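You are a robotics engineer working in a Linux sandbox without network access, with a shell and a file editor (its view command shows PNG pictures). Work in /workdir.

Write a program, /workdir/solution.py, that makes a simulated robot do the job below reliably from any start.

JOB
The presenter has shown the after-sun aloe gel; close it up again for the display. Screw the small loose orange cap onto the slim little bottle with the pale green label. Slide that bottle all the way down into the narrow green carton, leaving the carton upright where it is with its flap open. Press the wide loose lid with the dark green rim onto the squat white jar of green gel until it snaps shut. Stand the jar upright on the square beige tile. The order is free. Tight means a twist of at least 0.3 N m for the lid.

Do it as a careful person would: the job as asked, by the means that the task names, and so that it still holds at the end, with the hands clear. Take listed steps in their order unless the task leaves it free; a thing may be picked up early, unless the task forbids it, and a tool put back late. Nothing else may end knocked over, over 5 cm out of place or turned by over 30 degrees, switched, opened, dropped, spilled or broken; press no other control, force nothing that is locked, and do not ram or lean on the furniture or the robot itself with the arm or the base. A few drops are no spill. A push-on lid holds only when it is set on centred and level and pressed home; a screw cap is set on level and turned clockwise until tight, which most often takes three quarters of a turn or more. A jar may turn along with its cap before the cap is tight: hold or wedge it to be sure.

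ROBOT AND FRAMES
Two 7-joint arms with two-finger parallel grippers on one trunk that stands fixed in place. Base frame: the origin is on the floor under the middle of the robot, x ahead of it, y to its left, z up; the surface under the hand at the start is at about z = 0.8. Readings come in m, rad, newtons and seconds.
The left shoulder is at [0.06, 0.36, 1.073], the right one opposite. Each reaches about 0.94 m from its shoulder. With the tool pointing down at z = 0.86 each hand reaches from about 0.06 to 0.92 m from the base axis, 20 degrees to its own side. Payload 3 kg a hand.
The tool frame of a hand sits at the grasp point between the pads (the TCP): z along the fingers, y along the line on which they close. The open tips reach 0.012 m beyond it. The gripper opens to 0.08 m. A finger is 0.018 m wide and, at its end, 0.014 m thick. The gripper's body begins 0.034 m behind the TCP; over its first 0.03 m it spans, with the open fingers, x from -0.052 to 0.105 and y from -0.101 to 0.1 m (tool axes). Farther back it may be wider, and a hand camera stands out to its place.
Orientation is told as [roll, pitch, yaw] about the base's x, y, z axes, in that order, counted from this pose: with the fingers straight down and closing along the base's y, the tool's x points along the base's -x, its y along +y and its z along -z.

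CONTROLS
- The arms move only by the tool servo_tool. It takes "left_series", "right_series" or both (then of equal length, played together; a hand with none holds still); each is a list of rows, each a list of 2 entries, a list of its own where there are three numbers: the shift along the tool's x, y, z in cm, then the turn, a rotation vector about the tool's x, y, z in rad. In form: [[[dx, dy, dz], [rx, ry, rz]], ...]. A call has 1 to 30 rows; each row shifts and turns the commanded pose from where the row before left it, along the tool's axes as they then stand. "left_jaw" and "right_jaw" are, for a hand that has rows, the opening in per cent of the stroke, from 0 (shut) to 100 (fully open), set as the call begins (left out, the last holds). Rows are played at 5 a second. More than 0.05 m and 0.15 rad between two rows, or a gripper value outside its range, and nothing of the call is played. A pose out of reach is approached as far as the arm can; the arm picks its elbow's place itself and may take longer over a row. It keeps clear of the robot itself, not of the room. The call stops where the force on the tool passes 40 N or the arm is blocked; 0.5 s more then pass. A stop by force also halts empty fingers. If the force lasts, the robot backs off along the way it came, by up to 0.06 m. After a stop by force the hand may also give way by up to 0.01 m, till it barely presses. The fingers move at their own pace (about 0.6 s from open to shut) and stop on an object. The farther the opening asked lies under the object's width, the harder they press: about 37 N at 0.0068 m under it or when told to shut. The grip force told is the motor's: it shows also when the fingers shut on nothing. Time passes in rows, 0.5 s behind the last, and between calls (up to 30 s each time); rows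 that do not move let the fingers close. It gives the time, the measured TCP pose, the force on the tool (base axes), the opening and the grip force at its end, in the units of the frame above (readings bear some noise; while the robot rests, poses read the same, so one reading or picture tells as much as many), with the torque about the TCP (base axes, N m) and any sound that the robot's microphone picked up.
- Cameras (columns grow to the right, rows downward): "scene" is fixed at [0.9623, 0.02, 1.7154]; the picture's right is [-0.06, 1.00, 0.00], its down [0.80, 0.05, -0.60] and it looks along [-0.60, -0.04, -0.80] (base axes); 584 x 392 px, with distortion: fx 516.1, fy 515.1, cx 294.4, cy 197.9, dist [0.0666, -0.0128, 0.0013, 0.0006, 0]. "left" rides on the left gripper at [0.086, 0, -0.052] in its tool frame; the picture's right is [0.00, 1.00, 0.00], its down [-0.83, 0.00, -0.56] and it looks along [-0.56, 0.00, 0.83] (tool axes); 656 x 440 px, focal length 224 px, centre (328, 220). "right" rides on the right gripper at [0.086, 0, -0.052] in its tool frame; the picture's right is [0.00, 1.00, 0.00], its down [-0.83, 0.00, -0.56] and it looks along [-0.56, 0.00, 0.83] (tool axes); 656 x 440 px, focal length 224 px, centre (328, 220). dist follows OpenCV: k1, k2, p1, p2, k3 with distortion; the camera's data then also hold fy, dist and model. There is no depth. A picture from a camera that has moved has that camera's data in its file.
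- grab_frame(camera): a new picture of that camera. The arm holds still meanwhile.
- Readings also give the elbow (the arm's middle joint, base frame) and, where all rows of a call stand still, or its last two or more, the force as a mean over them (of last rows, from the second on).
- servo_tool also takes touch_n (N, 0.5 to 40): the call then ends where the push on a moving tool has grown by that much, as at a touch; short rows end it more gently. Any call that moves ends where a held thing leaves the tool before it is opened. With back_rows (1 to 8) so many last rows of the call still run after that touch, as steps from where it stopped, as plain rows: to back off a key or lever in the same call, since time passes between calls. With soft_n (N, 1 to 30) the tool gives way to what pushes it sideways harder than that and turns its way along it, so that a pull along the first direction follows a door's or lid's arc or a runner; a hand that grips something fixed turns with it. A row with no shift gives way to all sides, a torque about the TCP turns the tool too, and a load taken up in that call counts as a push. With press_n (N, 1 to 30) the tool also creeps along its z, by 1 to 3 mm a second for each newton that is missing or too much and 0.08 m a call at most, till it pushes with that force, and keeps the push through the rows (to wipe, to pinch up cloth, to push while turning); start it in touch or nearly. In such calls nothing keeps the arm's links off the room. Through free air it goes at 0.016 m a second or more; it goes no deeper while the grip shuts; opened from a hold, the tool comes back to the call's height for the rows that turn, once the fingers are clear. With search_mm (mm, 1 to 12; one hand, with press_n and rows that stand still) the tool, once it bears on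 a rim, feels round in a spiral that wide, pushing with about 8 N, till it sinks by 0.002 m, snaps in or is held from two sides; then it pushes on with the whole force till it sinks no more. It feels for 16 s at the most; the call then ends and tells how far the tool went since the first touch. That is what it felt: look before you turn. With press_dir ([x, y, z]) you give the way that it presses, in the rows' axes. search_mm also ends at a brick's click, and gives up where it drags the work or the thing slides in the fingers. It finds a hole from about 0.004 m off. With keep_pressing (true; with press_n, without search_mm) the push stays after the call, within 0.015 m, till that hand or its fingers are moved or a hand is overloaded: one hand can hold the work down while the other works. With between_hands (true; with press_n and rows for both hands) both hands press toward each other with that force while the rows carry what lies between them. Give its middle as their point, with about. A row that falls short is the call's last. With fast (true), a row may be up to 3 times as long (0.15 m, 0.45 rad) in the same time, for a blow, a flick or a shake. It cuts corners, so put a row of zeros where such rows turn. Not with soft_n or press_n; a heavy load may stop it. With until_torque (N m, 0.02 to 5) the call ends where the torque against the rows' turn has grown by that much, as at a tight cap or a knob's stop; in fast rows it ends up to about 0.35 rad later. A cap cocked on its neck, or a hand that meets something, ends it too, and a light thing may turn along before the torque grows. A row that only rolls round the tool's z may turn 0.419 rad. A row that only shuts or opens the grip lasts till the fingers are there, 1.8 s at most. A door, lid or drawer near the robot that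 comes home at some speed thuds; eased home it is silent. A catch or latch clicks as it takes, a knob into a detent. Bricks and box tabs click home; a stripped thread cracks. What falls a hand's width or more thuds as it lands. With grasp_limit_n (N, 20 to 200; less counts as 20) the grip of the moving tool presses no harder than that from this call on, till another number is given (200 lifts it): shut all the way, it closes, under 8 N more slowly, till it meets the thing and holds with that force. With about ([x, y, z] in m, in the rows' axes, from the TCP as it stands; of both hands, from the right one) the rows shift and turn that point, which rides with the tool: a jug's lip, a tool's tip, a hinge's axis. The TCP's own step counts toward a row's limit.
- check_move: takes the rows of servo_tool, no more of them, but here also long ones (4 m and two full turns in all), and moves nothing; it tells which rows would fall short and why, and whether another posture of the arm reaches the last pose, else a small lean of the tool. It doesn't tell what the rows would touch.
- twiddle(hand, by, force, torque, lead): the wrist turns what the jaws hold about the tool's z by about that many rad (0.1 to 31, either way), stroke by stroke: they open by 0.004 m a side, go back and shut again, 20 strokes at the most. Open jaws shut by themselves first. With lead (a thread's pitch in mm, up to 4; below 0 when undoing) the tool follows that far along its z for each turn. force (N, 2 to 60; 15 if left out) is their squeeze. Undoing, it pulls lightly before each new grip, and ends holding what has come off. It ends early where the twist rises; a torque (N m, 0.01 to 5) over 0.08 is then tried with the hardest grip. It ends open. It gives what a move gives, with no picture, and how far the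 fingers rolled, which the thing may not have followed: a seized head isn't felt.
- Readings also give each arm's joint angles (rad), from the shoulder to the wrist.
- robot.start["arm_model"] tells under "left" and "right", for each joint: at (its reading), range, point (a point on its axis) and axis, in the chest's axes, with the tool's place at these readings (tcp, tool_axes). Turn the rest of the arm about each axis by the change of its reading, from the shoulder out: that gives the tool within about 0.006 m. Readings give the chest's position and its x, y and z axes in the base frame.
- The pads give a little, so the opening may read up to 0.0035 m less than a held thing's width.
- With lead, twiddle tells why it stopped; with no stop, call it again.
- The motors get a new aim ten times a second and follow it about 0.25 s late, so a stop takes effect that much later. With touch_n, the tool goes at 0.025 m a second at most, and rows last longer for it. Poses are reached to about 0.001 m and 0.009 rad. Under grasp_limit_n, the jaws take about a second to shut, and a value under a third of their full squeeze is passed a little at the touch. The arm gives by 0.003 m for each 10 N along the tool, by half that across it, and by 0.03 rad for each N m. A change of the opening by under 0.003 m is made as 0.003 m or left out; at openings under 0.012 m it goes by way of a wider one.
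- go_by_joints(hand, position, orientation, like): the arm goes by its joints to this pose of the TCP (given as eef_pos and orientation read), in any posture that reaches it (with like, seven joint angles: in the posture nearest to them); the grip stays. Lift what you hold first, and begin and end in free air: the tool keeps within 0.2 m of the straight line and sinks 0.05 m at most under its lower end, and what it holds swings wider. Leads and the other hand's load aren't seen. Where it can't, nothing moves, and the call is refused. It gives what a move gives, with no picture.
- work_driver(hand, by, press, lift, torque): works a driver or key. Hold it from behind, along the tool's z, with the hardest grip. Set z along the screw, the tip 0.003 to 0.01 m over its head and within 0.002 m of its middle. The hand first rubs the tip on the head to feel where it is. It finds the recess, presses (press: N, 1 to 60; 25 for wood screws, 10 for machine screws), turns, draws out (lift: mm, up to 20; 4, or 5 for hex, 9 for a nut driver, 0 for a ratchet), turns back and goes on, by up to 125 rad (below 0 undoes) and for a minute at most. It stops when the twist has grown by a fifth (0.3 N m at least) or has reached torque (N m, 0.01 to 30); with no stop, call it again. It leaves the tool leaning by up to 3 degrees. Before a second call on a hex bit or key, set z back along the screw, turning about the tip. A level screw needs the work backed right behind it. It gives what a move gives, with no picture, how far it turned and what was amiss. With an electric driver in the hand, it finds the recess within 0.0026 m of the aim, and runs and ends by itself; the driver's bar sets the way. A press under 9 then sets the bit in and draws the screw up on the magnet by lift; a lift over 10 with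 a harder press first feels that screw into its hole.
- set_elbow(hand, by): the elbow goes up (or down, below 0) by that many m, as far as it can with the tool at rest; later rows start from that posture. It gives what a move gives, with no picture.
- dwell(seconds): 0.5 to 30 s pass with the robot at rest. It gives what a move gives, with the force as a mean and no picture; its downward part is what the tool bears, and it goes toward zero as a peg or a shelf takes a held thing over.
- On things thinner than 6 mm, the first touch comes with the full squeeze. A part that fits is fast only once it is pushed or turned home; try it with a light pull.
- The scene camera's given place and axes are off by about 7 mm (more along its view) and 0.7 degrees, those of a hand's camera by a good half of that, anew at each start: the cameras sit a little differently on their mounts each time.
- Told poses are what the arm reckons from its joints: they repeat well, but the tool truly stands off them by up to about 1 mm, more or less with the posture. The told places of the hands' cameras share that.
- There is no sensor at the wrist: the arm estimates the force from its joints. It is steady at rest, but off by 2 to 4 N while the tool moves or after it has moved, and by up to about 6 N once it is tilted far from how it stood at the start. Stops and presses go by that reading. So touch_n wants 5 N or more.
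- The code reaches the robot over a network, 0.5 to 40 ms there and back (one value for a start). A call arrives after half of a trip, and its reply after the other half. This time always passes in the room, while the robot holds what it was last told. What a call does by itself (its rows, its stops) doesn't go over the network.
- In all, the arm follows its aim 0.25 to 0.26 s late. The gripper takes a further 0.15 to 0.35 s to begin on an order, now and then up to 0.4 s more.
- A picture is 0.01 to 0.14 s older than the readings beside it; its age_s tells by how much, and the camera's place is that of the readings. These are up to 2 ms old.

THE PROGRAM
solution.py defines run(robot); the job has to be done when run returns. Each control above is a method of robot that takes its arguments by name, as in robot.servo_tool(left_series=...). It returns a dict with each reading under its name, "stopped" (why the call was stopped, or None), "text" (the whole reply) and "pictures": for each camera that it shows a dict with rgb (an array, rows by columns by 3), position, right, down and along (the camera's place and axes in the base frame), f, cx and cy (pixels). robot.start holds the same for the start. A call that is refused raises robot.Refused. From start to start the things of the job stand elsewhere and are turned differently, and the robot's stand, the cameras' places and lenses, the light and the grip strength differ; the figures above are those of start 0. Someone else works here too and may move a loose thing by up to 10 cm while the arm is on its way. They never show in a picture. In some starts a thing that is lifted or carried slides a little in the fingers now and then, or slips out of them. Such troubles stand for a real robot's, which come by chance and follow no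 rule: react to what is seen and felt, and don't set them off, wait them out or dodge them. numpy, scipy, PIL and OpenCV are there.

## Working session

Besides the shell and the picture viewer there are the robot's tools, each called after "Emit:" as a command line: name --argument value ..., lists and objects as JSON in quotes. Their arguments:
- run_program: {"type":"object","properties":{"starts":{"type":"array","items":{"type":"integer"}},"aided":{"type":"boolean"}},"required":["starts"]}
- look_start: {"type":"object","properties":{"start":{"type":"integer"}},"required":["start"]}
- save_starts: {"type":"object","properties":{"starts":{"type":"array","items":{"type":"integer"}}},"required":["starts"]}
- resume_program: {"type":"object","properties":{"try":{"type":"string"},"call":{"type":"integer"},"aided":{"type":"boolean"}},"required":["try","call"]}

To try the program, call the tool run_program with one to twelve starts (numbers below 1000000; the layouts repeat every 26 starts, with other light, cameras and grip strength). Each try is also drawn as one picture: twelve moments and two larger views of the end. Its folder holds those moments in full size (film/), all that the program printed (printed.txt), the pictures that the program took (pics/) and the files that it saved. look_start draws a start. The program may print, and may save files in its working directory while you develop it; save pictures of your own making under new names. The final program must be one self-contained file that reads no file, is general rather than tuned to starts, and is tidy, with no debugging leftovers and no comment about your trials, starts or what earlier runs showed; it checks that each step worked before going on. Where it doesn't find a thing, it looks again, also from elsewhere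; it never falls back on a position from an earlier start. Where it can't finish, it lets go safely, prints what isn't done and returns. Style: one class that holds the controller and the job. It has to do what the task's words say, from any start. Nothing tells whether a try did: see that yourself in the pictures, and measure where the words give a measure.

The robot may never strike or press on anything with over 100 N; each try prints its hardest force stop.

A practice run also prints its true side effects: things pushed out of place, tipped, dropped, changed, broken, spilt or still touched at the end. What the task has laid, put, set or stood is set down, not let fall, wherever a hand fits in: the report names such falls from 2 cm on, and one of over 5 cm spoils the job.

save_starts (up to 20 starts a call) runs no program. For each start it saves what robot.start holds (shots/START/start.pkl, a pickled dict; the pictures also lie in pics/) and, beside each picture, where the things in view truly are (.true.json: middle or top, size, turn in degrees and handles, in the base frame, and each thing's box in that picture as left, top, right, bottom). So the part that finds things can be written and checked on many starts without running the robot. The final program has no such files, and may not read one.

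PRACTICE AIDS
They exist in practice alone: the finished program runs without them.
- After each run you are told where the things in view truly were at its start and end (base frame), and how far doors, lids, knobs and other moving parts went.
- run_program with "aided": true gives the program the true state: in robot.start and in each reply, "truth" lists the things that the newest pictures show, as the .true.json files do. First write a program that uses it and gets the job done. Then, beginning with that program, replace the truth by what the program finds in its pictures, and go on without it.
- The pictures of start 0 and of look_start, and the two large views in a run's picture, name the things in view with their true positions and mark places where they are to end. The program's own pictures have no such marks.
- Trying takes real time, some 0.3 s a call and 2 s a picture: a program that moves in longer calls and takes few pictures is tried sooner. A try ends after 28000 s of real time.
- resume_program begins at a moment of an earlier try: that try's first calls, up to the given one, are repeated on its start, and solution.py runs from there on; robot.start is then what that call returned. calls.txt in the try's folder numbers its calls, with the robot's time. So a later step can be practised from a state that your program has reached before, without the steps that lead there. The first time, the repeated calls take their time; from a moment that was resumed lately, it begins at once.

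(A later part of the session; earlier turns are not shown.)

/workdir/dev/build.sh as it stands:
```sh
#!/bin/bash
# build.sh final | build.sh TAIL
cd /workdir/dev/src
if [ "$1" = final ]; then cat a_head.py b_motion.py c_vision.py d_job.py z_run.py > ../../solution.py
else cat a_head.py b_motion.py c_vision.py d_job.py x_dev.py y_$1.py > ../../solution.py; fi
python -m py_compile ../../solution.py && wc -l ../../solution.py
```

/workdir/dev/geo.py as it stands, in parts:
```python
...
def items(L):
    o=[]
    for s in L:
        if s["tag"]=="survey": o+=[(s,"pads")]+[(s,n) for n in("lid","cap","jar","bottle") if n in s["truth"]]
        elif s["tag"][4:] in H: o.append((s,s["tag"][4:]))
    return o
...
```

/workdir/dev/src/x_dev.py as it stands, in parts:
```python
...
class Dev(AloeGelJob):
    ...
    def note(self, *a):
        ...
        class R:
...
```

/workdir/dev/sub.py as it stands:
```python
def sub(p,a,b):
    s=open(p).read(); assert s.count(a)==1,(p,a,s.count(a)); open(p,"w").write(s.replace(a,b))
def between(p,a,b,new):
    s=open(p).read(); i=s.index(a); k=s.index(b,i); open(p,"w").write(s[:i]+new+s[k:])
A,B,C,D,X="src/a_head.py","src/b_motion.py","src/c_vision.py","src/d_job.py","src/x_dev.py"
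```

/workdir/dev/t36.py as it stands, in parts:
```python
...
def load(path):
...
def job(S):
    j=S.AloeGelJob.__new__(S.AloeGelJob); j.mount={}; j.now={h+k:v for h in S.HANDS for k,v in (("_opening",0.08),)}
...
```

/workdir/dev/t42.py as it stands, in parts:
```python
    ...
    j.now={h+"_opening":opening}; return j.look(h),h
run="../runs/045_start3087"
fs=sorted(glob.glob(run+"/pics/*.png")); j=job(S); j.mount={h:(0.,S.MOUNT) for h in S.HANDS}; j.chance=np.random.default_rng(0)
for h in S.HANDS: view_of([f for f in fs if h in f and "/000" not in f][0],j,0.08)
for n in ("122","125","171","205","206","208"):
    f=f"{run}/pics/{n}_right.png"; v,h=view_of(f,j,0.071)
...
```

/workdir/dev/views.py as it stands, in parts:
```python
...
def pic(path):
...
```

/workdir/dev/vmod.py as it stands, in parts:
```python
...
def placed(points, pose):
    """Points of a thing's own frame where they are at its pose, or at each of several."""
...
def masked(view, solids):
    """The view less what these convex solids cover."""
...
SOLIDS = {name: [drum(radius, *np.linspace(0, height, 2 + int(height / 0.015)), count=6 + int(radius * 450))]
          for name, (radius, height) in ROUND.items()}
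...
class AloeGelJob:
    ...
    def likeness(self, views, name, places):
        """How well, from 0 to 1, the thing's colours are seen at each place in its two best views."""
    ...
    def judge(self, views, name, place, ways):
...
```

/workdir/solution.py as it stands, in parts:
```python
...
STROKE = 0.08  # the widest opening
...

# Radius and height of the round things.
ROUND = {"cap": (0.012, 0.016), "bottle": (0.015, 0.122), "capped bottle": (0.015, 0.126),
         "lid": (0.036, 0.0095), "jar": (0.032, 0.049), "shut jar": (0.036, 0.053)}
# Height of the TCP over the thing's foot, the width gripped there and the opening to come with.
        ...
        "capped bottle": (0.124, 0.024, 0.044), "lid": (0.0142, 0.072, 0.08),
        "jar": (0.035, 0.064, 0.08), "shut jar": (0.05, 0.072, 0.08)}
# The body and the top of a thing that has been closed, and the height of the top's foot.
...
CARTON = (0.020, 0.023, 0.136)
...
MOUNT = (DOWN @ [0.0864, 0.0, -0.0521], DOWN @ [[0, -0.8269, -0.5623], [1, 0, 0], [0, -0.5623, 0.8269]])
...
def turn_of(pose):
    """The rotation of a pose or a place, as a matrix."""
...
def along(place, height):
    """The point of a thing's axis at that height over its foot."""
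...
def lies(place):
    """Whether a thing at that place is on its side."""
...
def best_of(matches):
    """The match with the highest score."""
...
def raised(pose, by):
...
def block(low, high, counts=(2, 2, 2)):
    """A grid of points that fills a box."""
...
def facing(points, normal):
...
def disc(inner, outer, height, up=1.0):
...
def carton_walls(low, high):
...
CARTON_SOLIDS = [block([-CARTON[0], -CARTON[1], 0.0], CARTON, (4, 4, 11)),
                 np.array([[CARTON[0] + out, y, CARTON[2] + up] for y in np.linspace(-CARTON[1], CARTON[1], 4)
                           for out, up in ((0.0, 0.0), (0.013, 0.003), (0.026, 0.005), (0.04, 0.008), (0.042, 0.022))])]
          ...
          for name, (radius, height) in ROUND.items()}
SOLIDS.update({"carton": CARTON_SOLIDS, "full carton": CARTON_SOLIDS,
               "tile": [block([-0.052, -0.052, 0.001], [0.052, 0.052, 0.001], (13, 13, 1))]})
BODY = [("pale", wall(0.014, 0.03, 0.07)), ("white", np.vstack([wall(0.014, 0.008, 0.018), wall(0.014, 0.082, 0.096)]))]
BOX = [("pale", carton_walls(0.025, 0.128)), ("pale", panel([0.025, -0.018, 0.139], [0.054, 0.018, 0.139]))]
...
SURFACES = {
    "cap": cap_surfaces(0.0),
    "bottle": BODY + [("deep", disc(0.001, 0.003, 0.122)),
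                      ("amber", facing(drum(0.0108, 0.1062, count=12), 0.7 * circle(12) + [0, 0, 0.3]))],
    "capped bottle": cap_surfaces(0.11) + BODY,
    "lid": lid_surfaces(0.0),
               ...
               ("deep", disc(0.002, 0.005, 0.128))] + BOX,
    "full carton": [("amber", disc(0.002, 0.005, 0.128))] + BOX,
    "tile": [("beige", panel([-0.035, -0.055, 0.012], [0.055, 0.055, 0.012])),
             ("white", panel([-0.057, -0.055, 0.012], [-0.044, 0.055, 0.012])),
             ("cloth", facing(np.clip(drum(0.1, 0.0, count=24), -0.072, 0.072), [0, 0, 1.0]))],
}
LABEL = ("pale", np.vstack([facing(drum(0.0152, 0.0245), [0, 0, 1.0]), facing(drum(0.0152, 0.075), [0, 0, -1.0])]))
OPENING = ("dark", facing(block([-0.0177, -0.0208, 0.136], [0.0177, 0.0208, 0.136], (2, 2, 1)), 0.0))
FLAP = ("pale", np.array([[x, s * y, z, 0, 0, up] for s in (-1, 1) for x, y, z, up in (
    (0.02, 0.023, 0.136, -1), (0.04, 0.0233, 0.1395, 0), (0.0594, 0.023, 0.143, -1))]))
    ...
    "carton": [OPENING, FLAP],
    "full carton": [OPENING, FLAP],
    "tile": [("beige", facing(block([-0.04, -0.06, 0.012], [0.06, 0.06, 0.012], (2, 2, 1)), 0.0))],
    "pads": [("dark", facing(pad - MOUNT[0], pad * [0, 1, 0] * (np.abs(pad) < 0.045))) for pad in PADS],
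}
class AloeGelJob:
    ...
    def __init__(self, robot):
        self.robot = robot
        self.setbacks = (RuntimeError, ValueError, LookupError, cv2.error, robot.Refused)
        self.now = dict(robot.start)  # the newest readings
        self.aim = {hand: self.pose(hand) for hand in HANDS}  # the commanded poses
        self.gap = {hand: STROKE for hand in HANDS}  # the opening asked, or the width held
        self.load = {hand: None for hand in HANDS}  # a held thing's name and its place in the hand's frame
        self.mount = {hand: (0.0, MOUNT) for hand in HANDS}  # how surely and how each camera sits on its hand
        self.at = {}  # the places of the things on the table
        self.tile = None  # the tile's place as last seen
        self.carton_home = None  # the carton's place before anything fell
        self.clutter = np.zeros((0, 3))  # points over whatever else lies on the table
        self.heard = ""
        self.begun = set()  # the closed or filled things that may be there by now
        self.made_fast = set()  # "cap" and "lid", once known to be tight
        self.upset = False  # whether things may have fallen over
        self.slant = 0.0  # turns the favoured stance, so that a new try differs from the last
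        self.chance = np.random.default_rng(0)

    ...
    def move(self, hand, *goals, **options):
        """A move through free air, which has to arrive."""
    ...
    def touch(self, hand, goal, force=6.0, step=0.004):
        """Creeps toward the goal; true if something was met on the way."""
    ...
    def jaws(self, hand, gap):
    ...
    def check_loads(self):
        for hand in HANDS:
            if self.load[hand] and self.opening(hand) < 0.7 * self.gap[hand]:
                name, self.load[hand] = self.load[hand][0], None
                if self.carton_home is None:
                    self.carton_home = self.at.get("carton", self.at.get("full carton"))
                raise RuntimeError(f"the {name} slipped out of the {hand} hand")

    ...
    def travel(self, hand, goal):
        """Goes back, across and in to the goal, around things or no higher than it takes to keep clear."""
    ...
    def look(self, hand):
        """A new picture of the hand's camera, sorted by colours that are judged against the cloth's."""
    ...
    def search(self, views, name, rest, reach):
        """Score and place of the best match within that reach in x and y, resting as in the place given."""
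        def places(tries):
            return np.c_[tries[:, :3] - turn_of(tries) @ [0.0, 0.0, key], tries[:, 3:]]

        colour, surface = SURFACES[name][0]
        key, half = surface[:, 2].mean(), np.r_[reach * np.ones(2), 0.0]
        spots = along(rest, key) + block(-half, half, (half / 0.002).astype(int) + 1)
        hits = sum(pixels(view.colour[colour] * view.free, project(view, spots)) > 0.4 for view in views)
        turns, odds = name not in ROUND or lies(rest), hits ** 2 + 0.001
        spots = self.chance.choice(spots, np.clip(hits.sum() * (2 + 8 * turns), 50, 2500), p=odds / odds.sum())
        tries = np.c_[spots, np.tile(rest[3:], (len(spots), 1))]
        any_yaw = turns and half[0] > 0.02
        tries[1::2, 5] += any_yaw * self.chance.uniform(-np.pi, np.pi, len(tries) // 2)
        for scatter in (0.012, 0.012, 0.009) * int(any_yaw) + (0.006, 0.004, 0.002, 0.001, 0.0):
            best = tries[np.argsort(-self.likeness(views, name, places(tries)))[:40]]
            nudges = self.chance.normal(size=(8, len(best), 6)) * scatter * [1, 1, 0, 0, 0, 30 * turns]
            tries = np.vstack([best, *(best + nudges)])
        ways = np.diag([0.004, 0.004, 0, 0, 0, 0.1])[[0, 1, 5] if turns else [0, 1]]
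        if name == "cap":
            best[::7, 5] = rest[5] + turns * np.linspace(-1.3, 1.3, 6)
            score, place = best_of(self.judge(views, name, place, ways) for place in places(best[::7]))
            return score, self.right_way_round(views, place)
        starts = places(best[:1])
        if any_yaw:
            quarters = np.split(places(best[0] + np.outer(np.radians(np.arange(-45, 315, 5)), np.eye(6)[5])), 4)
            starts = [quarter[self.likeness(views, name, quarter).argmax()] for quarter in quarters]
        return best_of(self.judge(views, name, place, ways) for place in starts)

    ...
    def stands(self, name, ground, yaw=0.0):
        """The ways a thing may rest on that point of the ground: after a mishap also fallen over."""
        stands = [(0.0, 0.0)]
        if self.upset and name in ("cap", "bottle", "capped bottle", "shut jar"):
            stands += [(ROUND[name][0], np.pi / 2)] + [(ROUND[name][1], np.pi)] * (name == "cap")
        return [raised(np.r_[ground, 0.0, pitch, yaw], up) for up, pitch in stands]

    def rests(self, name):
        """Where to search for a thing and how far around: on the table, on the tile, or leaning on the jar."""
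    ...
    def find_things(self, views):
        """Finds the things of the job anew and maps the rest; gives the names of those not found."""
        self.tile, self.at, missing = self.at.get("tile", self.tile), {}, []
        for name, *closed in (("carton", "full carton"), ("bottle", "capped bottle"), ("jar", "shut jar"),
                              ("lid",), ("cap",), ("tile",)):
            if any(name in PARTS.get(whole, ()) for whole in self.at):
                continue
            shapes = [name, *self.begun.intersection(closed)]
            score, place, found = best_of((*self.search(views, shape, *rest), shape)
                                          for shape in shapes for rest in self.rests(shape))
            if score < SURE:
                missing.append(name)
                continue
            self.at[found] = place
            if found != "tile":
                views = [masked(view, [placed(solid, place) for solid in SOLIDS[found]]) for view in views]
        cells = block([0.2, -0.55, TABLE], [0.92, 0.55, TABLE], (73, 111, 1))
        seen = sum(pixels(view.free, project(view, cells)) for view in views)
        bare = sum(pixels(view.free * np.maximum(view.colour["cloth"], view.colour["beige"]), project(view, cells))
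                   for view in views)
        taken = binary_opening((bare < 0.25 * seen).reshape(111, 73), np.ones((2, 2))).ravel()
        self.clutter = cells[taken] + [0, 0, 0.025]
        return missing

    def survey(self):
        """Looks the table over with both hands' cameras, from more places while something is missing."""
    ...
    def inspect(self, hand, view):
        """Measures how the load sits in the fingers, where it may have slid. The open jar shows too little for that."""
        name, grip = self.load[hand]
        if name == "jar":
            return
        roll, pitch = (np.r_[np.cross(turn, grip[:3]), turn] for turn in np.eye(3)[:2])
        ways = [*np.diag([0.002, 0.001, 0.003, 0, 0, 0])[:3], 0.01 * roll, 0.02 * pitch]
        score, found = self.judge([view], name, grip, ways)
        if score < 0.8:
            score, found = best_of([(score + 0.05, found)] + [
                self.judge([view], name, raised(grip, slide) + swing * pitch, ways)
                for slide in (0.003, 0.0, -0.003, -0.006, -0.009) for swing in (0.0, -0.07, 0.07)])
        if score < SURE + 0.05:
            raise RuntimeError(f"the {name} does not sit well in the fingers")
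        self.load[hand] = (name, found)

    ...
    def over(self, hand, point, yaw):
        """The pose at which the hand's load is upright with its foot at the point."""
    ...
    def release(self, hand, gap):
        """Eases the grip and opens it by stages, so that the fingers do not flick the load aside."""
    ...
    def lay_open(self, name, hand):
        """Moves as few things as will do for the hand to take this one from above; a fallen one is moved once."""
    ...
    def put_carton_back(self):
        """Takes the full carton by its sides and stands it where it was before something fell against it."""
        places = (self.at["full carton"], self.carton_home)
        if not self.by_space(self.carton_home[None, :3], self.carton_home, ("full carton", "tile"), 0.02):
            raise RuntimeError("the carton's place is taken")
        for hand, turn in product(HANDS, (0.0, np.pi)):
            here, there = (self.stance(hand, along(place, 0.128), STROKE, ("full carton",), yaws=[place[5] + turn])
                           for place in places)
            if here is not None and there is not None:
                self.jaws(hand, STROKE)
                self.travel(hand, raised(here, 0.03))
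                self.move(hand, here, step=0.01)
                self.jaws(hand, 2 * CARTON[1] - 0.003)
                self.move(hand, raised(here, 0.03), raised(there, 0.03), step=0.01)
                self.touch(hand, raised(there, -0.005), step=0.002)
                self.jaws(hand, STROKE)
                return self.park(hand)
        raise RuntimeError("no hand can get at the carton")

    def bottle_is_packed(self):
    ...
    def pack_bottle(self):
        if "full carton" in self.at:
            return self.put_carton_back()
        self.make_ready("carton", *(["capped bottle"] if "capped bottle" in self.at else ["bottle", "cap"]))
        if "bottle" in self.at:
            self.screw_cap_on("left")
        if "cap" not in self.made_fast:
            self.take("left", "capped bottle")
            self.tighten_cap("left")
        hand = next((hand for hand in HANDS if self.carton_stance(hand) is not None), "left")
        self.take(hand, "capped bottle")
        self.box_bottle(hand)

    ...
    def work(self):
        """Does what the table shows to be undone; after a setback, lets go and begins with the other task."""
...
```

View /workdir/runs/049_start3093/film.png

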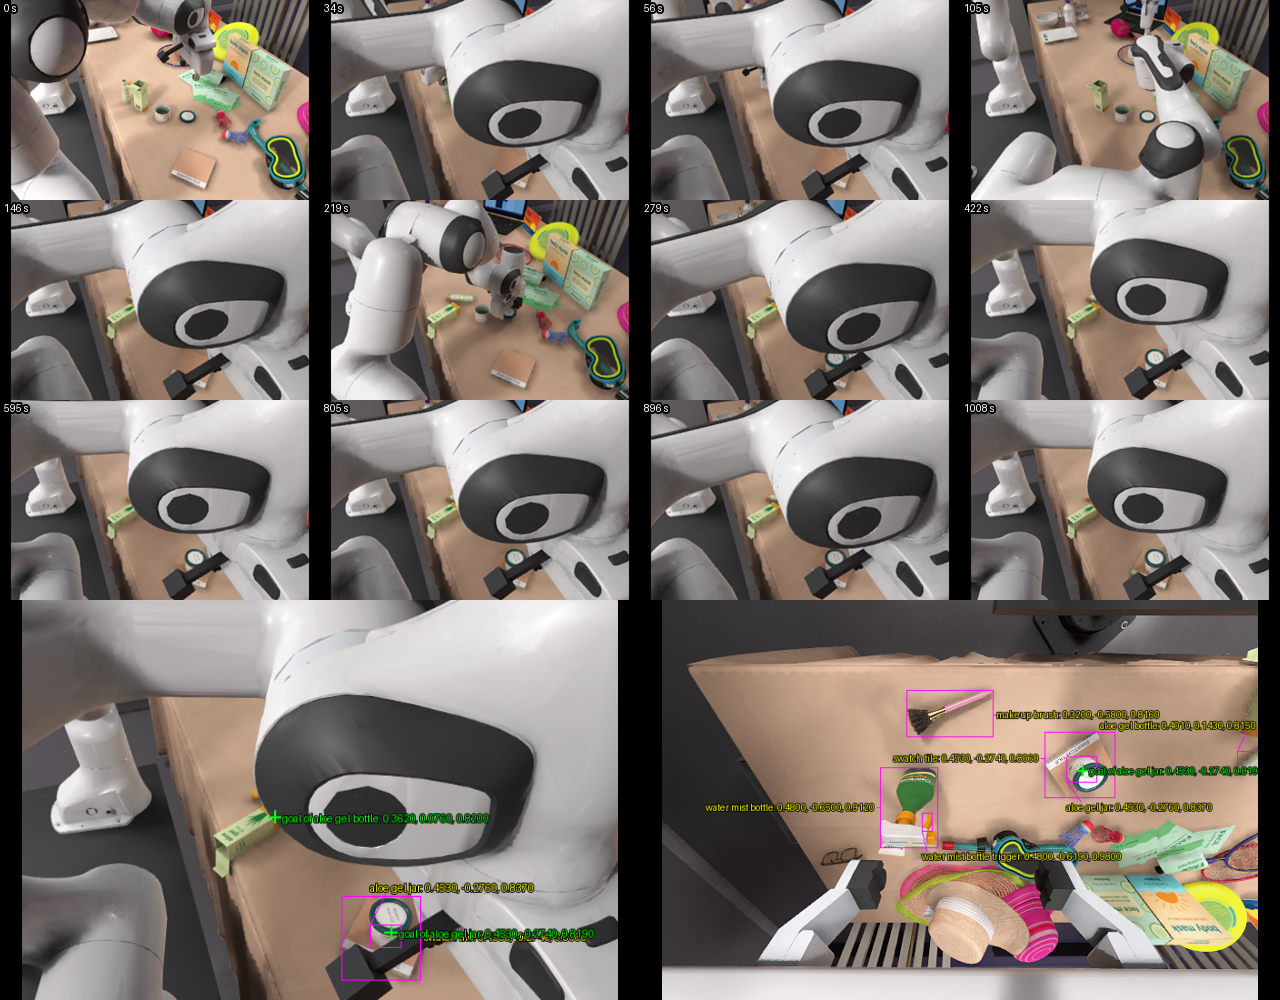

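View /workdir/dev/v/a.png

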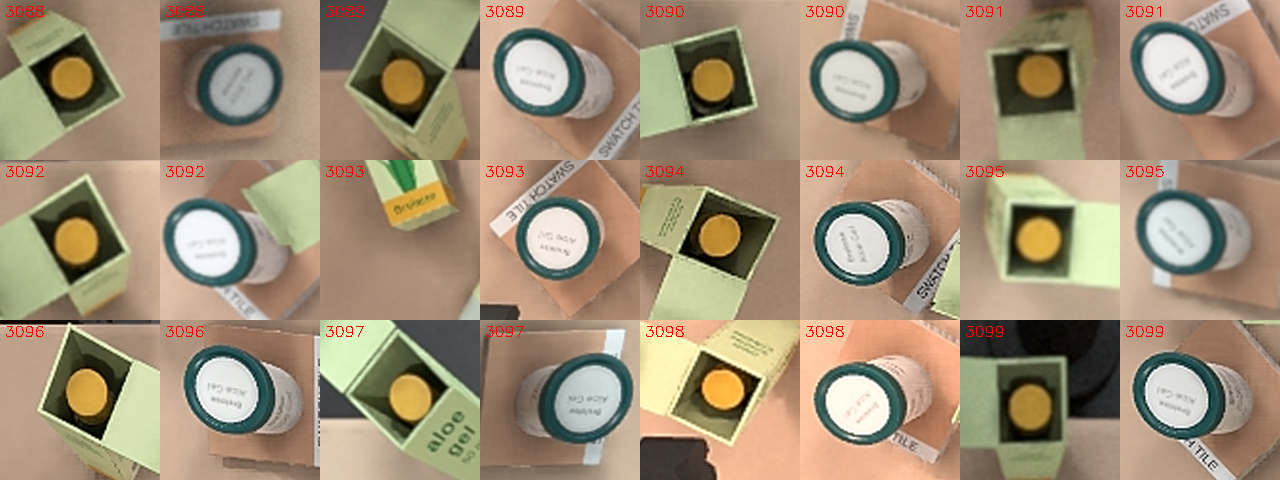

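```bash
cd /workdir/dev && python - <<'E'
import cv2,numpy as np
r="../runs/049_start3093/pics/"
ims=[]
for f in ("105_left","107_left","114_right","130_left"):
    im=cv2.imread(r+f+".png"); ims.append(cv2.resize(im[0:250,128:528],None,fx=1.6,fy=1.6,interpolation=cv2.INTER_CUBIC))
cv2.imwrite("v/b.png",np.vstack([np.hstack(ims[:2]),np.hstack(ims[2:])]))
E
sed -e 's/045_start3087/049_start3098/' -e 's/("122","125","171","205","206","208")/("122","125","171")/' -e 's/final_d/final_e/' t42.py > t43.py; python t43.py; cat sim.py | head -80; ls
```

```text
122 [  1.1  -0.1 -13.2] [-0.5 -0.1  0. ]
125 [  1.   -0.1 -13.2] [-0.5  0.   0. ]
171 [  1.   -0.1 -13. ] [-0.7  0.7  0. ]
from vt import *
import pickle, io, contextlib, collections, traceback
SC=pickle.load(open("scenes.pkl","rb"))
class Sim(AloeGelJob):
    """Ideal world, for finding dead ends in the planning."""
    def __init__(s,L,seed,slip,shift):
        st=pickle.load(open(f"/workdir/shots/{L}/start.pkl","rb"))
        class R:
            start=st; Refused=KeyboardInterrupt
        s.P={h:np.array(st[h+"_eef_pos"]+st[h+"_orientation"]) for h in HANDS}; s.O={h:.08 for h in HANDS}
        super().__init__(R()); s.rng=np.random.default_rng(seed); s.slip=slip; s.ev=[]; s.picks=0
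        s.at={k:v.copy() for k,v in SC[L][0].items()}; s.clutter=SC[L][1]; s.lost={}; s.nslip=0
        if shift:
            for _ in range(200):
                n=s.rng.choice(["cap","lid","jar","bottle","tile","carton"]); a=s.rng.uniform(0,7); p=s.at[n]+s.rng.uniform(.04,.1)*np.array([np.cos(a),np.sin(a),0,0,0,0])
                if s.bare(n,p,.02): s.at[n]=p; s.ev.append(f"moved {n}"); break
    def bare(s,n,p,gap):
        pts=np.vstack([s.obstacles((n,)),s.clutter]); me=np.vstack([placed(x,p) for x in SOLIDS[n]])
        return np.linalg.norm(pts[:,None,:2]-me[None,::3,:2],axis=2).min()>gap and p[0]>.29
    def pose(s,h): return s.P[h].copy()
    def opening(s,h): return s.O[h]
    def glide(s,h,*goals,**o):
        for g in goals: s.aim[h]=s.P[h]=np.array(g,float)
    def jaws(s,h,gap): s.gap[h]=gap; s.O[h]=gap if gap else getattr(s,"w",.03)
    def check_loads(s): pass
    def touch(s,h,goal,force=6,step=0):
        who=sys._getframe(1).f_code.co_name
        s.glide(h,raised(goal,.015 if who=="put" else 0)); return who=="put"
    def set_on(s,h,seat,yaws,depth): s.glide(h,s.over(h,seat,yaws[0])); s.heard="snap"
    def twist(s,h): pass
    def park(s,h): s.glide(h,np.array([0.33,0.56*SIDE[h],1.2,0,0,0]))
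    def survey(s):
        for h in HANDS: s.park(h)
        s.at.update(s.lost); s.lost={}
    def observe(s,h,w=None): return True
    def check_whole(s,h,p): pass
    def study_cap(s): pass
    def pick(s,h,n,hold=None):
        s.w=(hold or GRIP[n])[1]-.001; s.picks+=1; s.ev.append(f"{h[0]}:{n}"); super().pick(h,n,hold); s.w=.03
    def put(s,h,place):
        n=s.load[h][0]; super().put(h,place); p=s.at[n]; s.ev.append(f"put{np.round(p[:2],2).tolist()}")
        if p[4]:
            pitch=np.pi/2 if abs(abs(p[4])-np.pi/2)<.8 else np.pi
            if p[4]<0: p[5]+=np.pi
            s.at[n]=np.r_[p[:2],.8+(ROUND[n][0] if pitch<2 else ROUND[n][1]),0,pitch,p[5]]
    def travel(s,h,goal):
        a=s.aim[h]; super().travel(h,goal)
        if s.load[h] and s.nslip<2 and s.rng.random()<s.slip:
            n=s.load[h][0]
            for _ in range(50):
                xy=(a+s.rng.uniform(.1,1)*(goal-a))[:2]+s.rng.normal(size=2)*.02
                s.upset=True; p=s.stands(n,[*xy,.8],s.rng.uniform(-3,3)); p=p[s.rng.integers(len(p))] if s.rng.random()<.6 else p[0]
                if s.bare(n,p,.006):
                    s.lost[n]=p; s.load[h]=None; s.nslip+=1; s.ev.append(f"SLIP{np.round(p[[0,1,4,5]],2).tolist()}"); raise RuntimeError("slip")
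    def let_go(s,h):
        if h=="left":
            m=traceback.format_exc().strip().splitlines()[-1].split(": ",1)[1]
            if m!="slip": s.ev.append("!"+m)
        super().let_go(h)
def one(L,seed,slip,shift):
    j=Sim(L,seed,slip,shift); t=time.time()
    with contextlib.redirect_stdout(io.StringIO()): j.work()
    return j,j.bottle_is_packed() and j.jar_is_stood(),time.time()-t
if __name__=="__main__":
    slip,shift,seeds=float(sys.argv[1]),int(sys.argv[2]),eval(sys.argv[3]); n=bad=0
    for seed in seeds:
        for L in sorted(SC):
            j,ok,t=one(L,seed*100+L,slip,shift); n+=1; bad+=not ok
            if not ok or len(sys.argv)>4 or any(e[0]=="!" for e in j.ev): print(L,seed,"OK" if ok else "FAIL",f"{t:.0f}s",j.picks," ".join(j.ev)[:420],flush=True)
    print(bad,"of",n)
base.py
build.sh
cal.pkl
col.py
common.py
dl.sh
draw.py
e1.py
e2.py
e3.py
e70.py
e71.py
ends.py
geo.py
geo2.py
kin.py
lg.sh
mkscenes.py
mont.py
old
plan.py
rect.py
release_test.py
relyaw.py
scenes.pkl
short.py
sim.py
sq.py
src
sub.py
t1.py
t10.py
t11.py
t12.py
t13.py
t14.py
t15.py
t16.py
t17.py
t18.py
t19.py
t2.py
t20.py
t21.py
t22.py
t23.py
t24.py
t25.py
t26.py
t27.py
t28.py
t29.py
t3.py
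t30.py
t31.py
t32.py
t33.py
t34.py
t35.py
t36.py
t37.py
t38.py
t39.py
t4.py
t40.py
t41.py
t42.py
t43.py
t5.py
t6.py
t7.py
t8.py
t9.py
tw.py
tw2.py
v
views.py
vmod.py
vt.py
```

View /workdir/dev/v/b.png

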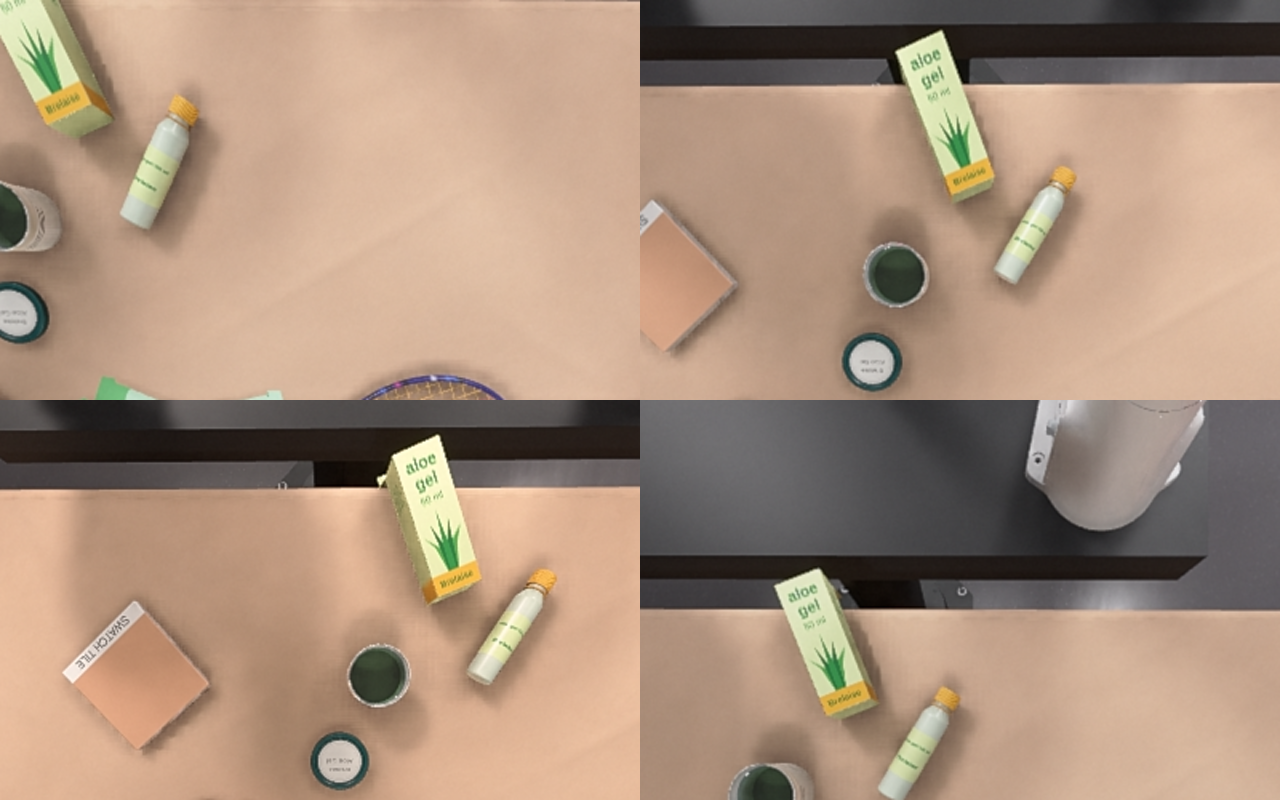

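```bash
cd /workdir/dev && cp -r src old/src_c11 && python - <<'E'
from sub import *
sub(A,'''         "lid": (0.036, 0.0095), "jar": (0.032, 0.049), "shut jar": (0.036, 0.053)}''',
'''         "lid": (0.036, 0.0095), "jar": (0.032, 0.049), "shut jar": (0.036, 0.053), "upset carton": (0.0215, 0.136)}''')
sub(A,'''# Radius and height of the round things.''','''# Radius and height of the round things. A carton that has fallen over is handled as one, whichever side is up.''')
sub(A,'''"jar": (0.035, 0.064, 0.08), "shut jar": (0.05, 0.072, 0.08)}''','''"jar": (0.035, 0.064, 0.08), "shut jar": (0.05, 0.072, 0.08), "upset carton": (0.118, 0.041, 0.07)}''')
sub(A,'''    "full carton": [("amber", disc(0.002, 0.005, 0.128))] + BOX,
''','''    "full carton": [("amber", disc(0.002, 0.005, 0.128))] + BOX,
    "upset carton": [("amber", carton_walls(0.004, 0.017)), BOX[0]],
''')
sub(A,'''    "full carton": [OPENING, FLAP],
''','''    "full carton": [OPENING, FLAP],
    "upset carton": [("pale", facing(block([-0.0215, -0.0215, 0.0], [0.0215, 0.0215, 0.136]), 0.0))],
''')
sub(C,'''        stands = [(0.0, 0.0)]
        if self.upset and name in ("cap", "bottle", "capped bottle", "shut jar"):''','''        stands = [(0.0, 0.0)] * (name != "upset carton")
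        if self.upset and name in ("cap", "bottle", "capped bottle", "shut jar", "upset carton"):''')
sub(C,'''        for name, *closed in (("carton", "full carton"), ("bottle", "capped bottle"), ("jar", "shut jar"),
                              ("lid",), ("cap",), ("tile",)):''','''        for name, *closed in (("carton", "full carton", "upset carton"), ("bottle", "capped bottle"),
                              ("jar", "shut jar"), ("lid",), ("cap",), ("tile",)):''')
E
./build.sh final; cp ../solution.py old/cur.py; cp old/final_e.py ../solution.py
cat > t44.py <<'E'
import sys,glob,json,os,time
from t36 import *
S=load("old/cur.py")
def views_of(run,names):
    j=job(S); j.mount={h:(0.,S.MOUNT) for h in S.HANDS}; j.chance=np.random.default_rng(0); out=[]
    for n in names:
        p=pic(f"../runs/{run}/pics/{n}.png"); h=n.split("_")[1]
        j.robot=NS(grab_frame=lambda camera:{"pictures":{camera:p}})
        Rm=np.c_[p["right"],p["down"],p["along"]]@S.MOUNT[1].T
        pose=np.r_[p["position"]-Rm@S.MOUNT[0],R.from_matrix(Rm).as_euler("xyz")]
        j.pose=lambda h:pose; out.append(j.look(h))
    return j,out
if __name__=="__main__":
  for run,names in (("049_start3093",["105_left","107_left","112_right","114_right"]),("041_start3053",["105_left","107_left","112_right","114_right"]),("049_start3094",["103_left","105_left","110_right","112_right"])):
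    j,vs=views_of(run,names); j.upset=True; j.tile=None; j.at={}; j.begun={"capped bottle","upset carton"}
    for seed in range(3):
        for n in ("carton","upset carton"):
            t=time.time(); r=[j.search(vs,n,*rest) for rest in j.rests(n)]; print(run,n,[(round(float(s),2),p.round(3).tolist()) for s,p in r],round(time.time()-t,1))
    print(j.find_things(vs),{k:v.round(3).tolist() for k,v in j.at.items()})
E
python t44.py
```

```text
1235 ../../solution.py
049_start3093 carton [(0.1, [0.772, -0.048, 0.8, 0.0, 0.0, 4.471])] 0.5
049_start3093 upset carton [(0.77, [0.361, 0.078, 0.822, 0.0, 1.571, -2.777])] 0.5
049_start3093 carton [(0.12, [0.757, -0.046, 0.8, 0.0, 0.0, -0.023])] 0.5
049_start3093 upset carton [(0.77, [0.361, 0.078, 0.822, 0.0, 1.571, -2.778])] 0.4
049_start3093 carton [(0.12, [0.77, -0.048, 0.8, 0.0, 0.0, 5.322])] 0.5
049_start3093 upset carton [(0.77, [0.361, 0.078, 0.822, 0.0, 1.571, -2.777])] 0.4
['bottle'] {'upset carton': [0.361, 0.078, 0.822, 0.0, 1.571, -2.776], 'jar': [0.448, -0.0, 0.8, 0.0, 0.0, 0.0], 'lid': [0.548, -0.039, 0.8, 0.0, 0.0, 0.0], 'cap': [0.345, 0.178, 0.812, 0.0, 1.571, -0.66], 'tile': [0.45, -0.275, 0.8, 0.0, 0.0, 0.707]}
041_start3053 carton [(0.12, [0.774, -0.04, 0.8, 0.0, 0.0, 4.774])] 0.6
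041_start3053 upset carton [(0.64, [0.391, 0.04, 0.822, 0.0, 1.571, 0.226])] 0.5
041_start3053 carton [(0.13, [0.766, -0.05, 0.8, 0.0, 0.0, 5.24])] 0.5
041_start3053 upset carton [(0.64, [0.391, 0.04, 0.822, 0.0, 1.571, 0.227])] 0.4
041_start3053 carton [(0.13, [0.765, -0.051, 0.8, 0.0, 0.0, 5.196])] 0.5
041_start3053 upset carton [(0.64, [0.391, 0.04, 0.822, 0.0, 1.571, 0.227])] 0.3
[] {'upset carton': [0.391, 0.04, 0.822, 0.0, 1.571, 0.227], 'capped bottle': [0.57, 0.082, 0.815, 0.0, 1.571, 0.2], 'jar': [0.531, 0.264, 0.8, 0.0, 0.0, 0.0], 'lid': [0.548, -0.04, 0.8, 0.0, 0.0, 0.0], 'tile': [0.339, -0.065, 0.8, 0.0, 0.0, -1.456]}
049_start3094 carton [(0.86, [0.514, -0.183, 0.8, 0.0, 0.0, -0.366])] 0.4
049_start3094 upset carton [(0.36, [0.517, -0.138, 0.822, 0.0, 1.571, -1.622])] 0.3
049_start3094 carton [(0.86, [0.514, -0.183, 0.8, 0.0, 0.0, -0.365])] 0.4
049_start3094 upset carton [(0.36, [0.517, -0.138, 0.822, 0.0, 1.571, -1.622])] 0.4
049_start3094 carton [(0.86, [0.514, -0.183, 0.8, 0.0, 0.0, -0.365])] 0.4
049_start3094 upset carton [(0.33, [0.519, -0.135, 0.822, 0.0, 1.571, -1.638])] 0.3
[] {'carton': [0.514, -0.183, 0.8, 0.0, 0.0, -0.366], 'capped bottle': [0.468, -0.011, 0.815, 0.0, 1.571, -0.219], 'jar': [0.539, 0.055, 0.8, 0.0, 0.0, 0.0], 'lid': [0.598, -0.039, 0.8, 0.0, 0.0, 0.0], 'tile': [0.544, -0.332, 0.8, 0.0, 0.0, -2.258]}
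```

```bash
cd /workdir/dev && cat > t45.py <<'E'
from t44 import *
j,vs=views_of("049_start3093",["105_left","107_left","112_right","114_right"]); j.upset=True; j.tile=None; j.at={}
c=np.array([0.361,0.078,0.822,0,1.571,-2.777])
vm=[S.masked(v,[S.placed(s,c) for s in S.SOLIDS["upset carton"]]) for v in vs]
for views in (vs,vm):
  for seed in range(5):
    r=[j.search(views,"capped bottle",*rest) for rest in j.rests("capped bottle")]; print([(round(float(s),2),p.round(3).tolist()) for s,p in r])
p=np.array([0.401+0.061*np.cos(.55),0.143-0.061*np.sin(.55),0.815,0,np.pi/2,np.pi-.55])
print(j.judge(vm,"capped bottle",p,np.diag([0.004,0.004,0,0,0,.1])[[0,1,5]]), [j.likeness([v],"capped bottle",p[None]) for v in vm])
E
python t45.py
```

```text
[(0.13, [0.385, 0.139, 0.8, 0.0, 0.0, 0.0]), (0.38, [0.238, 0.077, 0.815, 0.0, 1.571, -0.118])]
[(0.13, [0.385, 0.14, 0.8, 0.0, 0.0, 0.0]), (0.38, [0.238, 0.078, 0.815, 0.0, 1.571, -0.127])]
[(0.1, [0.378, 0.136, 0.8, 0.0, 0.0, 0.0]), (0.75, [0.452, 0.112, 0.815, 0.0, 1.571, 2.598])]
[(0.13, [0.384, 0.139, 0.8, 0.0, 0.0, 0.0]), (0.37, [0.239, 0.079, 0.815, 0.0, 1.571, -0.134])]
[(0.11, [0.381, 0.136, 0.8, 0.0, 0.0, 0.0]), (0.37, [0.239, 0.079, 0.815, 0.0, 1.571, -0.141])]
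[(0.21, [0.897, -0.128, 0.8, 0.0, 0.0, 0.0]), (0.24, [1.093, 0.282, 0.815, 0.0, 1.571, 3.412])]
[(0.21, [0.897, -0.128, 0.8, 0.0, 0.0, 0.0]), (0.75, [0.452, 0.112, 0.815, 0.0, 1.571, 2.599])]
[(0.07, [0.387, 0.142, 0.8, 0.0, 0.0, 0.0]), (0.21, [1.084, 0.203, 0.815, 0.0, 1.571, 2.723])]
[(0.07, [0.385, 0.142, 0.8, 0.0, 0.0, 0.0]), (0.75, [0.452, 0.112, 0.815, 0.0, 1.571, 2.598])]
[(0.07, [0.385, 0.142, 0.8, 0.0, 0.0, 0.0]), (0.24, [1.093, 0.281, 0.815, 0.0, 1.571, -2.875])]
(np.float64(0.7467252759607995), array([0.45246481, 0.11209492, 0.815     , 0.        , 1.57079633,
       2.59995694])) [array([1.01791333]), array([0.97959889]), array([0.70629016]), array([0.7233052])]
```

```bash
cd /workdir/dev && python - <<'E'
from sub import *
sub(A,'''SOLIDS.update({"carton": CARTON_SOLIDS, "full carton": CARTON_SOLIDS,
''','''SOLIDS.update({"carton": CARTON_SOLIDS, "full carton": CARTON_SOLIDS, "upset carton": CARTON_SOLIDS[:1],
''')
E
./build.sh final; cp ../solution.py old/cur.py; cp old/final_e.py ../solution.py; nproc
cat > t45.py <<'E'
import t44
from t44 import *
src=open("old/cur.py").read()
old="np.clip(hits.sum() * (2 + 8 * turns), 50, 2500)"
V={"base":src,"10k":src.replace(old,"np.clip(hits.sum() * (2 + 8 * turns), 50, 2500) * (1 + 3 * lies(rest))"),
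"pow4":src.replace("hits ** 2 + 0.001","hits ** 4 + 0.001"),
"both":src.replace("hits ** 2 + 0.001","hits ** 4 + 0.001").replace(old,"np.clip(hits.sum() * (2 + 8 * turns), 50, 2500) * (1 + 3 * lies(rest))")}
k=sys.argv[1]; open(f"/tmp/v_{k}.py","w").write(V[k]); S=t44.S=load(f"/tmp/v_{k}.py")
for run,names in (("049_start3093",["105_left","107_left","112_right","114_right"]),("041_start3053",["105_left","107_left","112_right","114_right"]),("049_start3094",["103_left","105_left","110_right","112_right"]),("049_start3096",["111_left","113_left","118_right","120_right"]),("049_start3096",["218_left","220_left","224_right","226_right"])):
    j,vs=views_of(run,names); j.upset=True; j.tile=None; j.at={}
    s,c,n=S.best_of((*j.search(vs,n,*j.rests(n)[0]),n) for n in ("carton","upset carton"))
    vm=[S.masked(v,[S.placed(s,c) for s in S.SOLIDS[n]]) for v in vs]; t=time.time()
    print(k,run,[round(float(j.search(vm,"capped bottle",*j.rests("capped bottle")[1])[0]),2) for _ in range(12)],round((time.time()-t)/12,2),flush=True)
E
for k in base 10k pow4 both; do OMP_NUM_THREADS=1 python t45.py $k > /tmp/o_$k.txt & done; wait; cat /tmp/o_base.txt /tmp/o_10k.txt /tmp/o_pow4.txt /tmp/o_both.txt
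```

```text
1235 ../../solution.py
2
base 049_start3093 [0.11, 0.11, 0.22, 0.24, 0.24, 0.24, 0.24, 0.24, 0.75, 0.75, 0.24, 0.23] 1.65
base 041_start3053 [0.74, 0.74, 0.74, 0.74, 0.74, 0.74, 0.74, 0.74, 0.74, 0.74, 0.74, 0.74] 1.99
base 049_start3094 [0.71, 0.71, 0.71, 0.71, 0.71, 0.71, 0.71, 0.71, 0.71, 0.71, 0.71, 0.71] 1.72
base 049_start3096 [0.9, 0.9, 0.9, 0.9, 0.9, 0.9, 0.9, 0.9, 0.9, 0.9, 0.9, 0.9] 1.6
base 049_start3096 [0.86, 0.86, 0.86, 0.86, 0.86, 0.86, 0.86, 0.86, 0.86, 0.86, 0.86, 0.86] 2.01
10k 049_start3093 [0.11, 0.2, 0.16, 0.13, 0.11, 0.11, 0.24, 0.2, 0.2, 0.75, 0.24, 0.11] 4.31
10k 041_start3053 [0.74, 0.74, 0.74, 0.74, 0.74, 0.74, 0.74, 0.74, 0.74, 0.74, 0.74, 0.74] 4.24
10k 049_start3094 [0.71, 0.71, 0.71, 0.71, 0.71, 0.71, 0.71, 0.71, 0.71, 0.71, 0.71, 0.71] 2.57
10k 049_start3096 [0.9, 0.9, 0.9, 0.9, 0.9, 0.9, 0.9, 0.9, 0.9, 0.9, 0.9, 0.9] 1.85
10k 049_start3096 [0.86, 0.86, 0.86, 0.86, 0.86, 0.86, 0.86, 0.86, 0.86, 0.86, 0.86, 0.86] 2.23
pow4 049_start3093 [0.24, 0.11, 0.75, 0.75, 0.2, 0.2, 0.24, 0.24, 0.11, 0.75, 0.13, 0.24] 1.71
pow4 041_start3053 [0.74, 0.74, 0.74, 0.74, 0.74, 0.74, 0.74, 0.74, 0.74, 0.74, 0.74, 0.74] 1.87
pow4 049_start3094 [0.71, 0.71, 0.71, 0.71, 0.71, 0.71, 0.71, 0.71, 0.71, 0.71, 0.71, 0.71] 1.71
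pow4 049_start3096 [0.9, 0.9, 0.9, 0.9, 0.9, 0.9, 0.9, 0.9, 0.9, 0.9, 0.9, 0.9] 1.86
pow4 049_start3096 [0.86, 0.86, 0.86, 0.86, 0.86, 0.86, 0.86, 0.86, 0.86, 0.86, 0.86, 0.86] 2.13
both 049_start3093 [0.21, 0.11, 0.24, 0.2, 0.11, 0.11, 0.24, 0.11, 0.21, 0.24, 0.11, 0.11] 4.4
both 041_start3053 [0.74, 0.74, 0.74, 0.74, 0.74, 0.74, 0.74, 0.74, 0.74, 0.74, 0.74, 0.74] 4.4
both 049_start3094 [0.71, 0.71, 0.71, 0.71, 0.71, 0.71, 0.71, 0.71, 0.71, 0.71, 0.71, 0.71] 2.74
both 049_start3096 [0.9, 0.9, 0.9, 0.9, 0.9, 0.9, 0.9, 0.9, 0.9, 0.9, 0.9, 0.9] 2.24
both 049_start3096 [0.86, 0.86, 0.86, 0.86, 0.86, 0.86, 0.86, 0.86, 0.86, 0.86, 0.86, 0.86] 2.02
```

```bash
cd /workdir/dev && python - <<'E'
from sub import *
sub(A,'''LABEL = (''','''KEY = {name: surfaces[0][1][:, 2].mean() for name, surfaces in SURFACES.items()}
LABEL = (''')
sub(C,'''            return np.c_[tries[:, :3] - turn_of(tries) @ [0.0, 0.0, key], tries[:, 3:]]

        colour, surface = SURFACES[name][0]
        key, half = surface[:, 2].mean(), np.r_[reach * np.ones(2), 0.0]
        spots = along(rest, key) +''','''            return np.c_[tries[:, :3] - turn_of(tries) @ [0.0, 0.0, KEY[name]], tries[:, 3:]]

        colour, half = SURFACES[name][0][0], np.r_[reach * np.ones(2), 0.0]
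        spots = along(rest, KEY[name]) +''')
sub(C,'''        """The ways a thing may rest on that point of the ground: after a mishap also fallen over."""''',
'''        """The ways a thing may rest with the part to look for over that point: after a mishap also fallen over."""''')
sub(C,'''        return [raised(np.r_[ground, 0.0, pitch, yaw], up) for up, pitch in stands]''',
'''        places = [raised(np.r_[ground, 0.0, pitch, yaw], up) for up, pitch in stands]
        return [np.r_[2 * place[:2] - along(place, KEY[name])[:2], place[2:]] for place in places]''')
sub(B,'''                name, self.load[hand] = self.load[hand][0], None
''','''                name, self.load[hand] = self.load[hand][0], None
                self.begun.add("upset carton")
''')
sub(A,'''# the closed or filled things that may be there by now''','''# the closed, filled or upset things that may be there by now''')
sub(C,'''        """Measures how the load sits in the fingers, where it may have slid. The open jar shows too little for that."""
        name, grip = self.load[hand]
        if name == "jar":''','''        """Measures how the load sits in the fingers, where it may have slid, unless it shows too little for that."""
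        name, grip = self.load[hand]
        if name in ("jar", "upset carton"):''')
sub(D,'''                self.jaws(hand, 2 * CARTON[1] - 0.003)
                self.move(hand, raised(here, 0.03), raised(there, 0.03), step=0.01)
                self.touch(hand, raised(there, -0.005), step=0.002)
                self.jaws(hand, STROKE)
''','''                self.jaws(hand, 2 * CARTON[1] - 0.003)
                self.load[hand] = ("upset carton", raised(np.zeros(6), self.at.pop("full carton")[2] - here[2]))
                self.move(hand, raised(here, 0.03), step=0.01)
                self.travel(hand, raised(there, 0.03))
                self.touch(hand, raised(there, -0.005), step=0.002)
                self.release(hand, STROKE)
''')
sub(D,'''            return self.put_carton_back()
''','''            return self.put_carton_back()
        if "upset carton" in self.at:
            self.lay_open("upset carton", "left" if self.at["upset carton"][1] > 0 else "right")
            self.survey()
''')
E
./build.sh final; cp ../solution.py old/cur.py; cp old/final_e.py ../solution.py; python t45.py base
cat > src/y_upset.py <<'E'


class Up(Dev):
    def absorb(self, reply):
        super().absorb(reply)
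        for t in reply.get("truth") or []:
            if t["name"] == "gel carton lid":
                v = {k: t[k] for k in t if k not in ("name", "box", "size", "centre", "yaw", "tilt")}
                if v != getattr(self, "flap", None): self.flap = v; self.note("FLAP", v)
    def find_things(self, views):
        m = super().find_things(views); self.n = getattr(self, "n", 0) + 1
        if self.n > LIMIT: raise SystemExit
        return m
LIMIT = 3
def run(robot):
    job = Up(robot); job.upset = True; job.begun = {"capped bottle", "upset carton"}; job.made_fast = {"cap"}
    job.carton_home = np.array([0.413, 0.043, 0.8, 0, 0, np.radians(16)])
    try: job.work()
    except SystemExit: pass
E
./build.sh upset; sed -n 78,86p ../runs/041_start3053/calls.txt
```

```text
1242 ../../solution.py
base 049_start3093 [0.75, 0.75, 0.75, 0.75, 0.75, 0.75, 0.75, 0.75, 0.75, 0.75, 0.75, 0.75] 0.82
base 041_start3053 [0.74, 0.74, 0.74, 0.74, 0.74, 0.74, 0.74, 0.74, 0.74, 0.74, 0.74, 0.74] 0.73
base 049_start3094 [0.71, 0.71, 0.71, 0.71, 0.71, 0.71, 0.71, 0.71, 0.71, 0.71, 0.71, 0.71] 0.87
base 049_start3096 [0.9, 0.9, 0.9, 0.9, 0.9, 0.9, 0.9, 0.9, 0.9, 0.9, 0.9, 0.9] 0.96
base 049_start3096 [0.86, 0.86, 0.86, 0.86, 0.86, 0.86, 0.86, 0.86, 0.86, 0.86, 0.86, 0.86] 0.73
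1315 ../../solution.py
78 138.0 s servo_tool
79 141.0 s servo_tool
80 141.0 s grab_frame
81 141.7 s servo_tool
82 145.4 s servo_tool
83 147.4 s servo_tool
84 149.6 s servo_tool
85 149.6 s grab_frame
86 151.3 s servo_tool
```

Emit:
resume_program --try "041_start3053" --call 82 --aided true

```text
start 3053: the program ran to its end; ended at 364 s after 124 calls; force stops 0; side effects: gel box tipped; gel box broken; gel box was pushed out of place; gel box lid was changed; picture: runs/050_start3053/film.png
truly, at the start (base frame, m): aloe gel bottle middle [0.454, 0.102, 0.861], turned 104.0 degrees; gel carton top [0.413, 0.043, 0.802], turned -74.0 degrees; aloe gel jar middle [0.532, 0.264, 0.825], turned 165.0 degrees; swatch tile middle [0.342, -0.066, 0.806], turned -174.0 degrees; gel carton tuck flap middle [0.469, 0.058, 0.95], turned to 19.5 degrees (shut 0.0, open 80.0); gel carton lid middle [0.452, 0.054, 0.94], turned to 170.0 degrees (shut 0.0, open 170.0); gel carton middle [0.413, 0.043, 0.868], turned -74.0 degrees; lid middle [0.55, -0.04, 0.805], turned -90.0 degrees; lid middle [0.38, 0.28, 0.808], turned -90.0 degrees; pink shuttlecock middle [0.668, -0.116, 0.821], turned -41.0 degrees; blue shuttlecock middle [0.655, -0.218, 0.821], turned 25.0 degrees; face mask sachet middle [0.712, 0.085, 0.804]; face mask sachet middle [0.748, 0.01, 0.807]; face mask sachet middle [0.75, 0.01, 0.802]; face mask box lid middle [0.904, -0.055, 1.005], turned to -0.0 degrees (shut 0.0, open 170.0); face mask sachet middle [0.72, 0.202, 0.802]
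truly, at the end (base frame, m): aloe gel bottle middle [0.632, 0.093, 0.816], turned 102.0 degrees; gel carton top [0.396, 0.039, 0.82], turned -79.0 degrees; aloe gel jar middle [0.343, -0.062, 0.837], turned 69.0 degrees; swatch tile middle [0.342, -0.066, 0.806], turned -174.0 degrees; water mist bottle trigger middle [0.48, -0.619, 0.98], turned to -0.0 degrees (shut 0.0, open 20.0); water mist bottle middle [0.48, -0.65, 0.912], turned -90.0 degrees; makeup brush middle [0.32, -0.58, 0.816], turned -70.0 degrees
truly, parts that move: gel carton tuck flap turns from 0 (shut) to 80 (open) degrees: 19.5 at the start, 19.5 to 22.3 on the way, 20.4 at the end; gel carton lid turns from 0 (shut) to 170 (open) degrees: 170 at the start, 126.2 to 170 on the way, 126.2 at the end; face mask box lid turns from 0 (shut) to 170 (open) degrees: -0 at the start, -0 to -0 on the way, -0 at the end; water mist bottle trigger turns from 0 (shut) to 20 (open) degrees: -0 at the start, -0 to -0 on the way, -0 at the end; body mask box lid turns from 0 (shut) to 170 (open) degrees: -0 at the start, -0 to -0 on the way, -0 at the end
Setback: the upset carton does not stay where it was seen
Setback: the fingers missed the upset carton
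Setback: the fingers missed the upset carton
```

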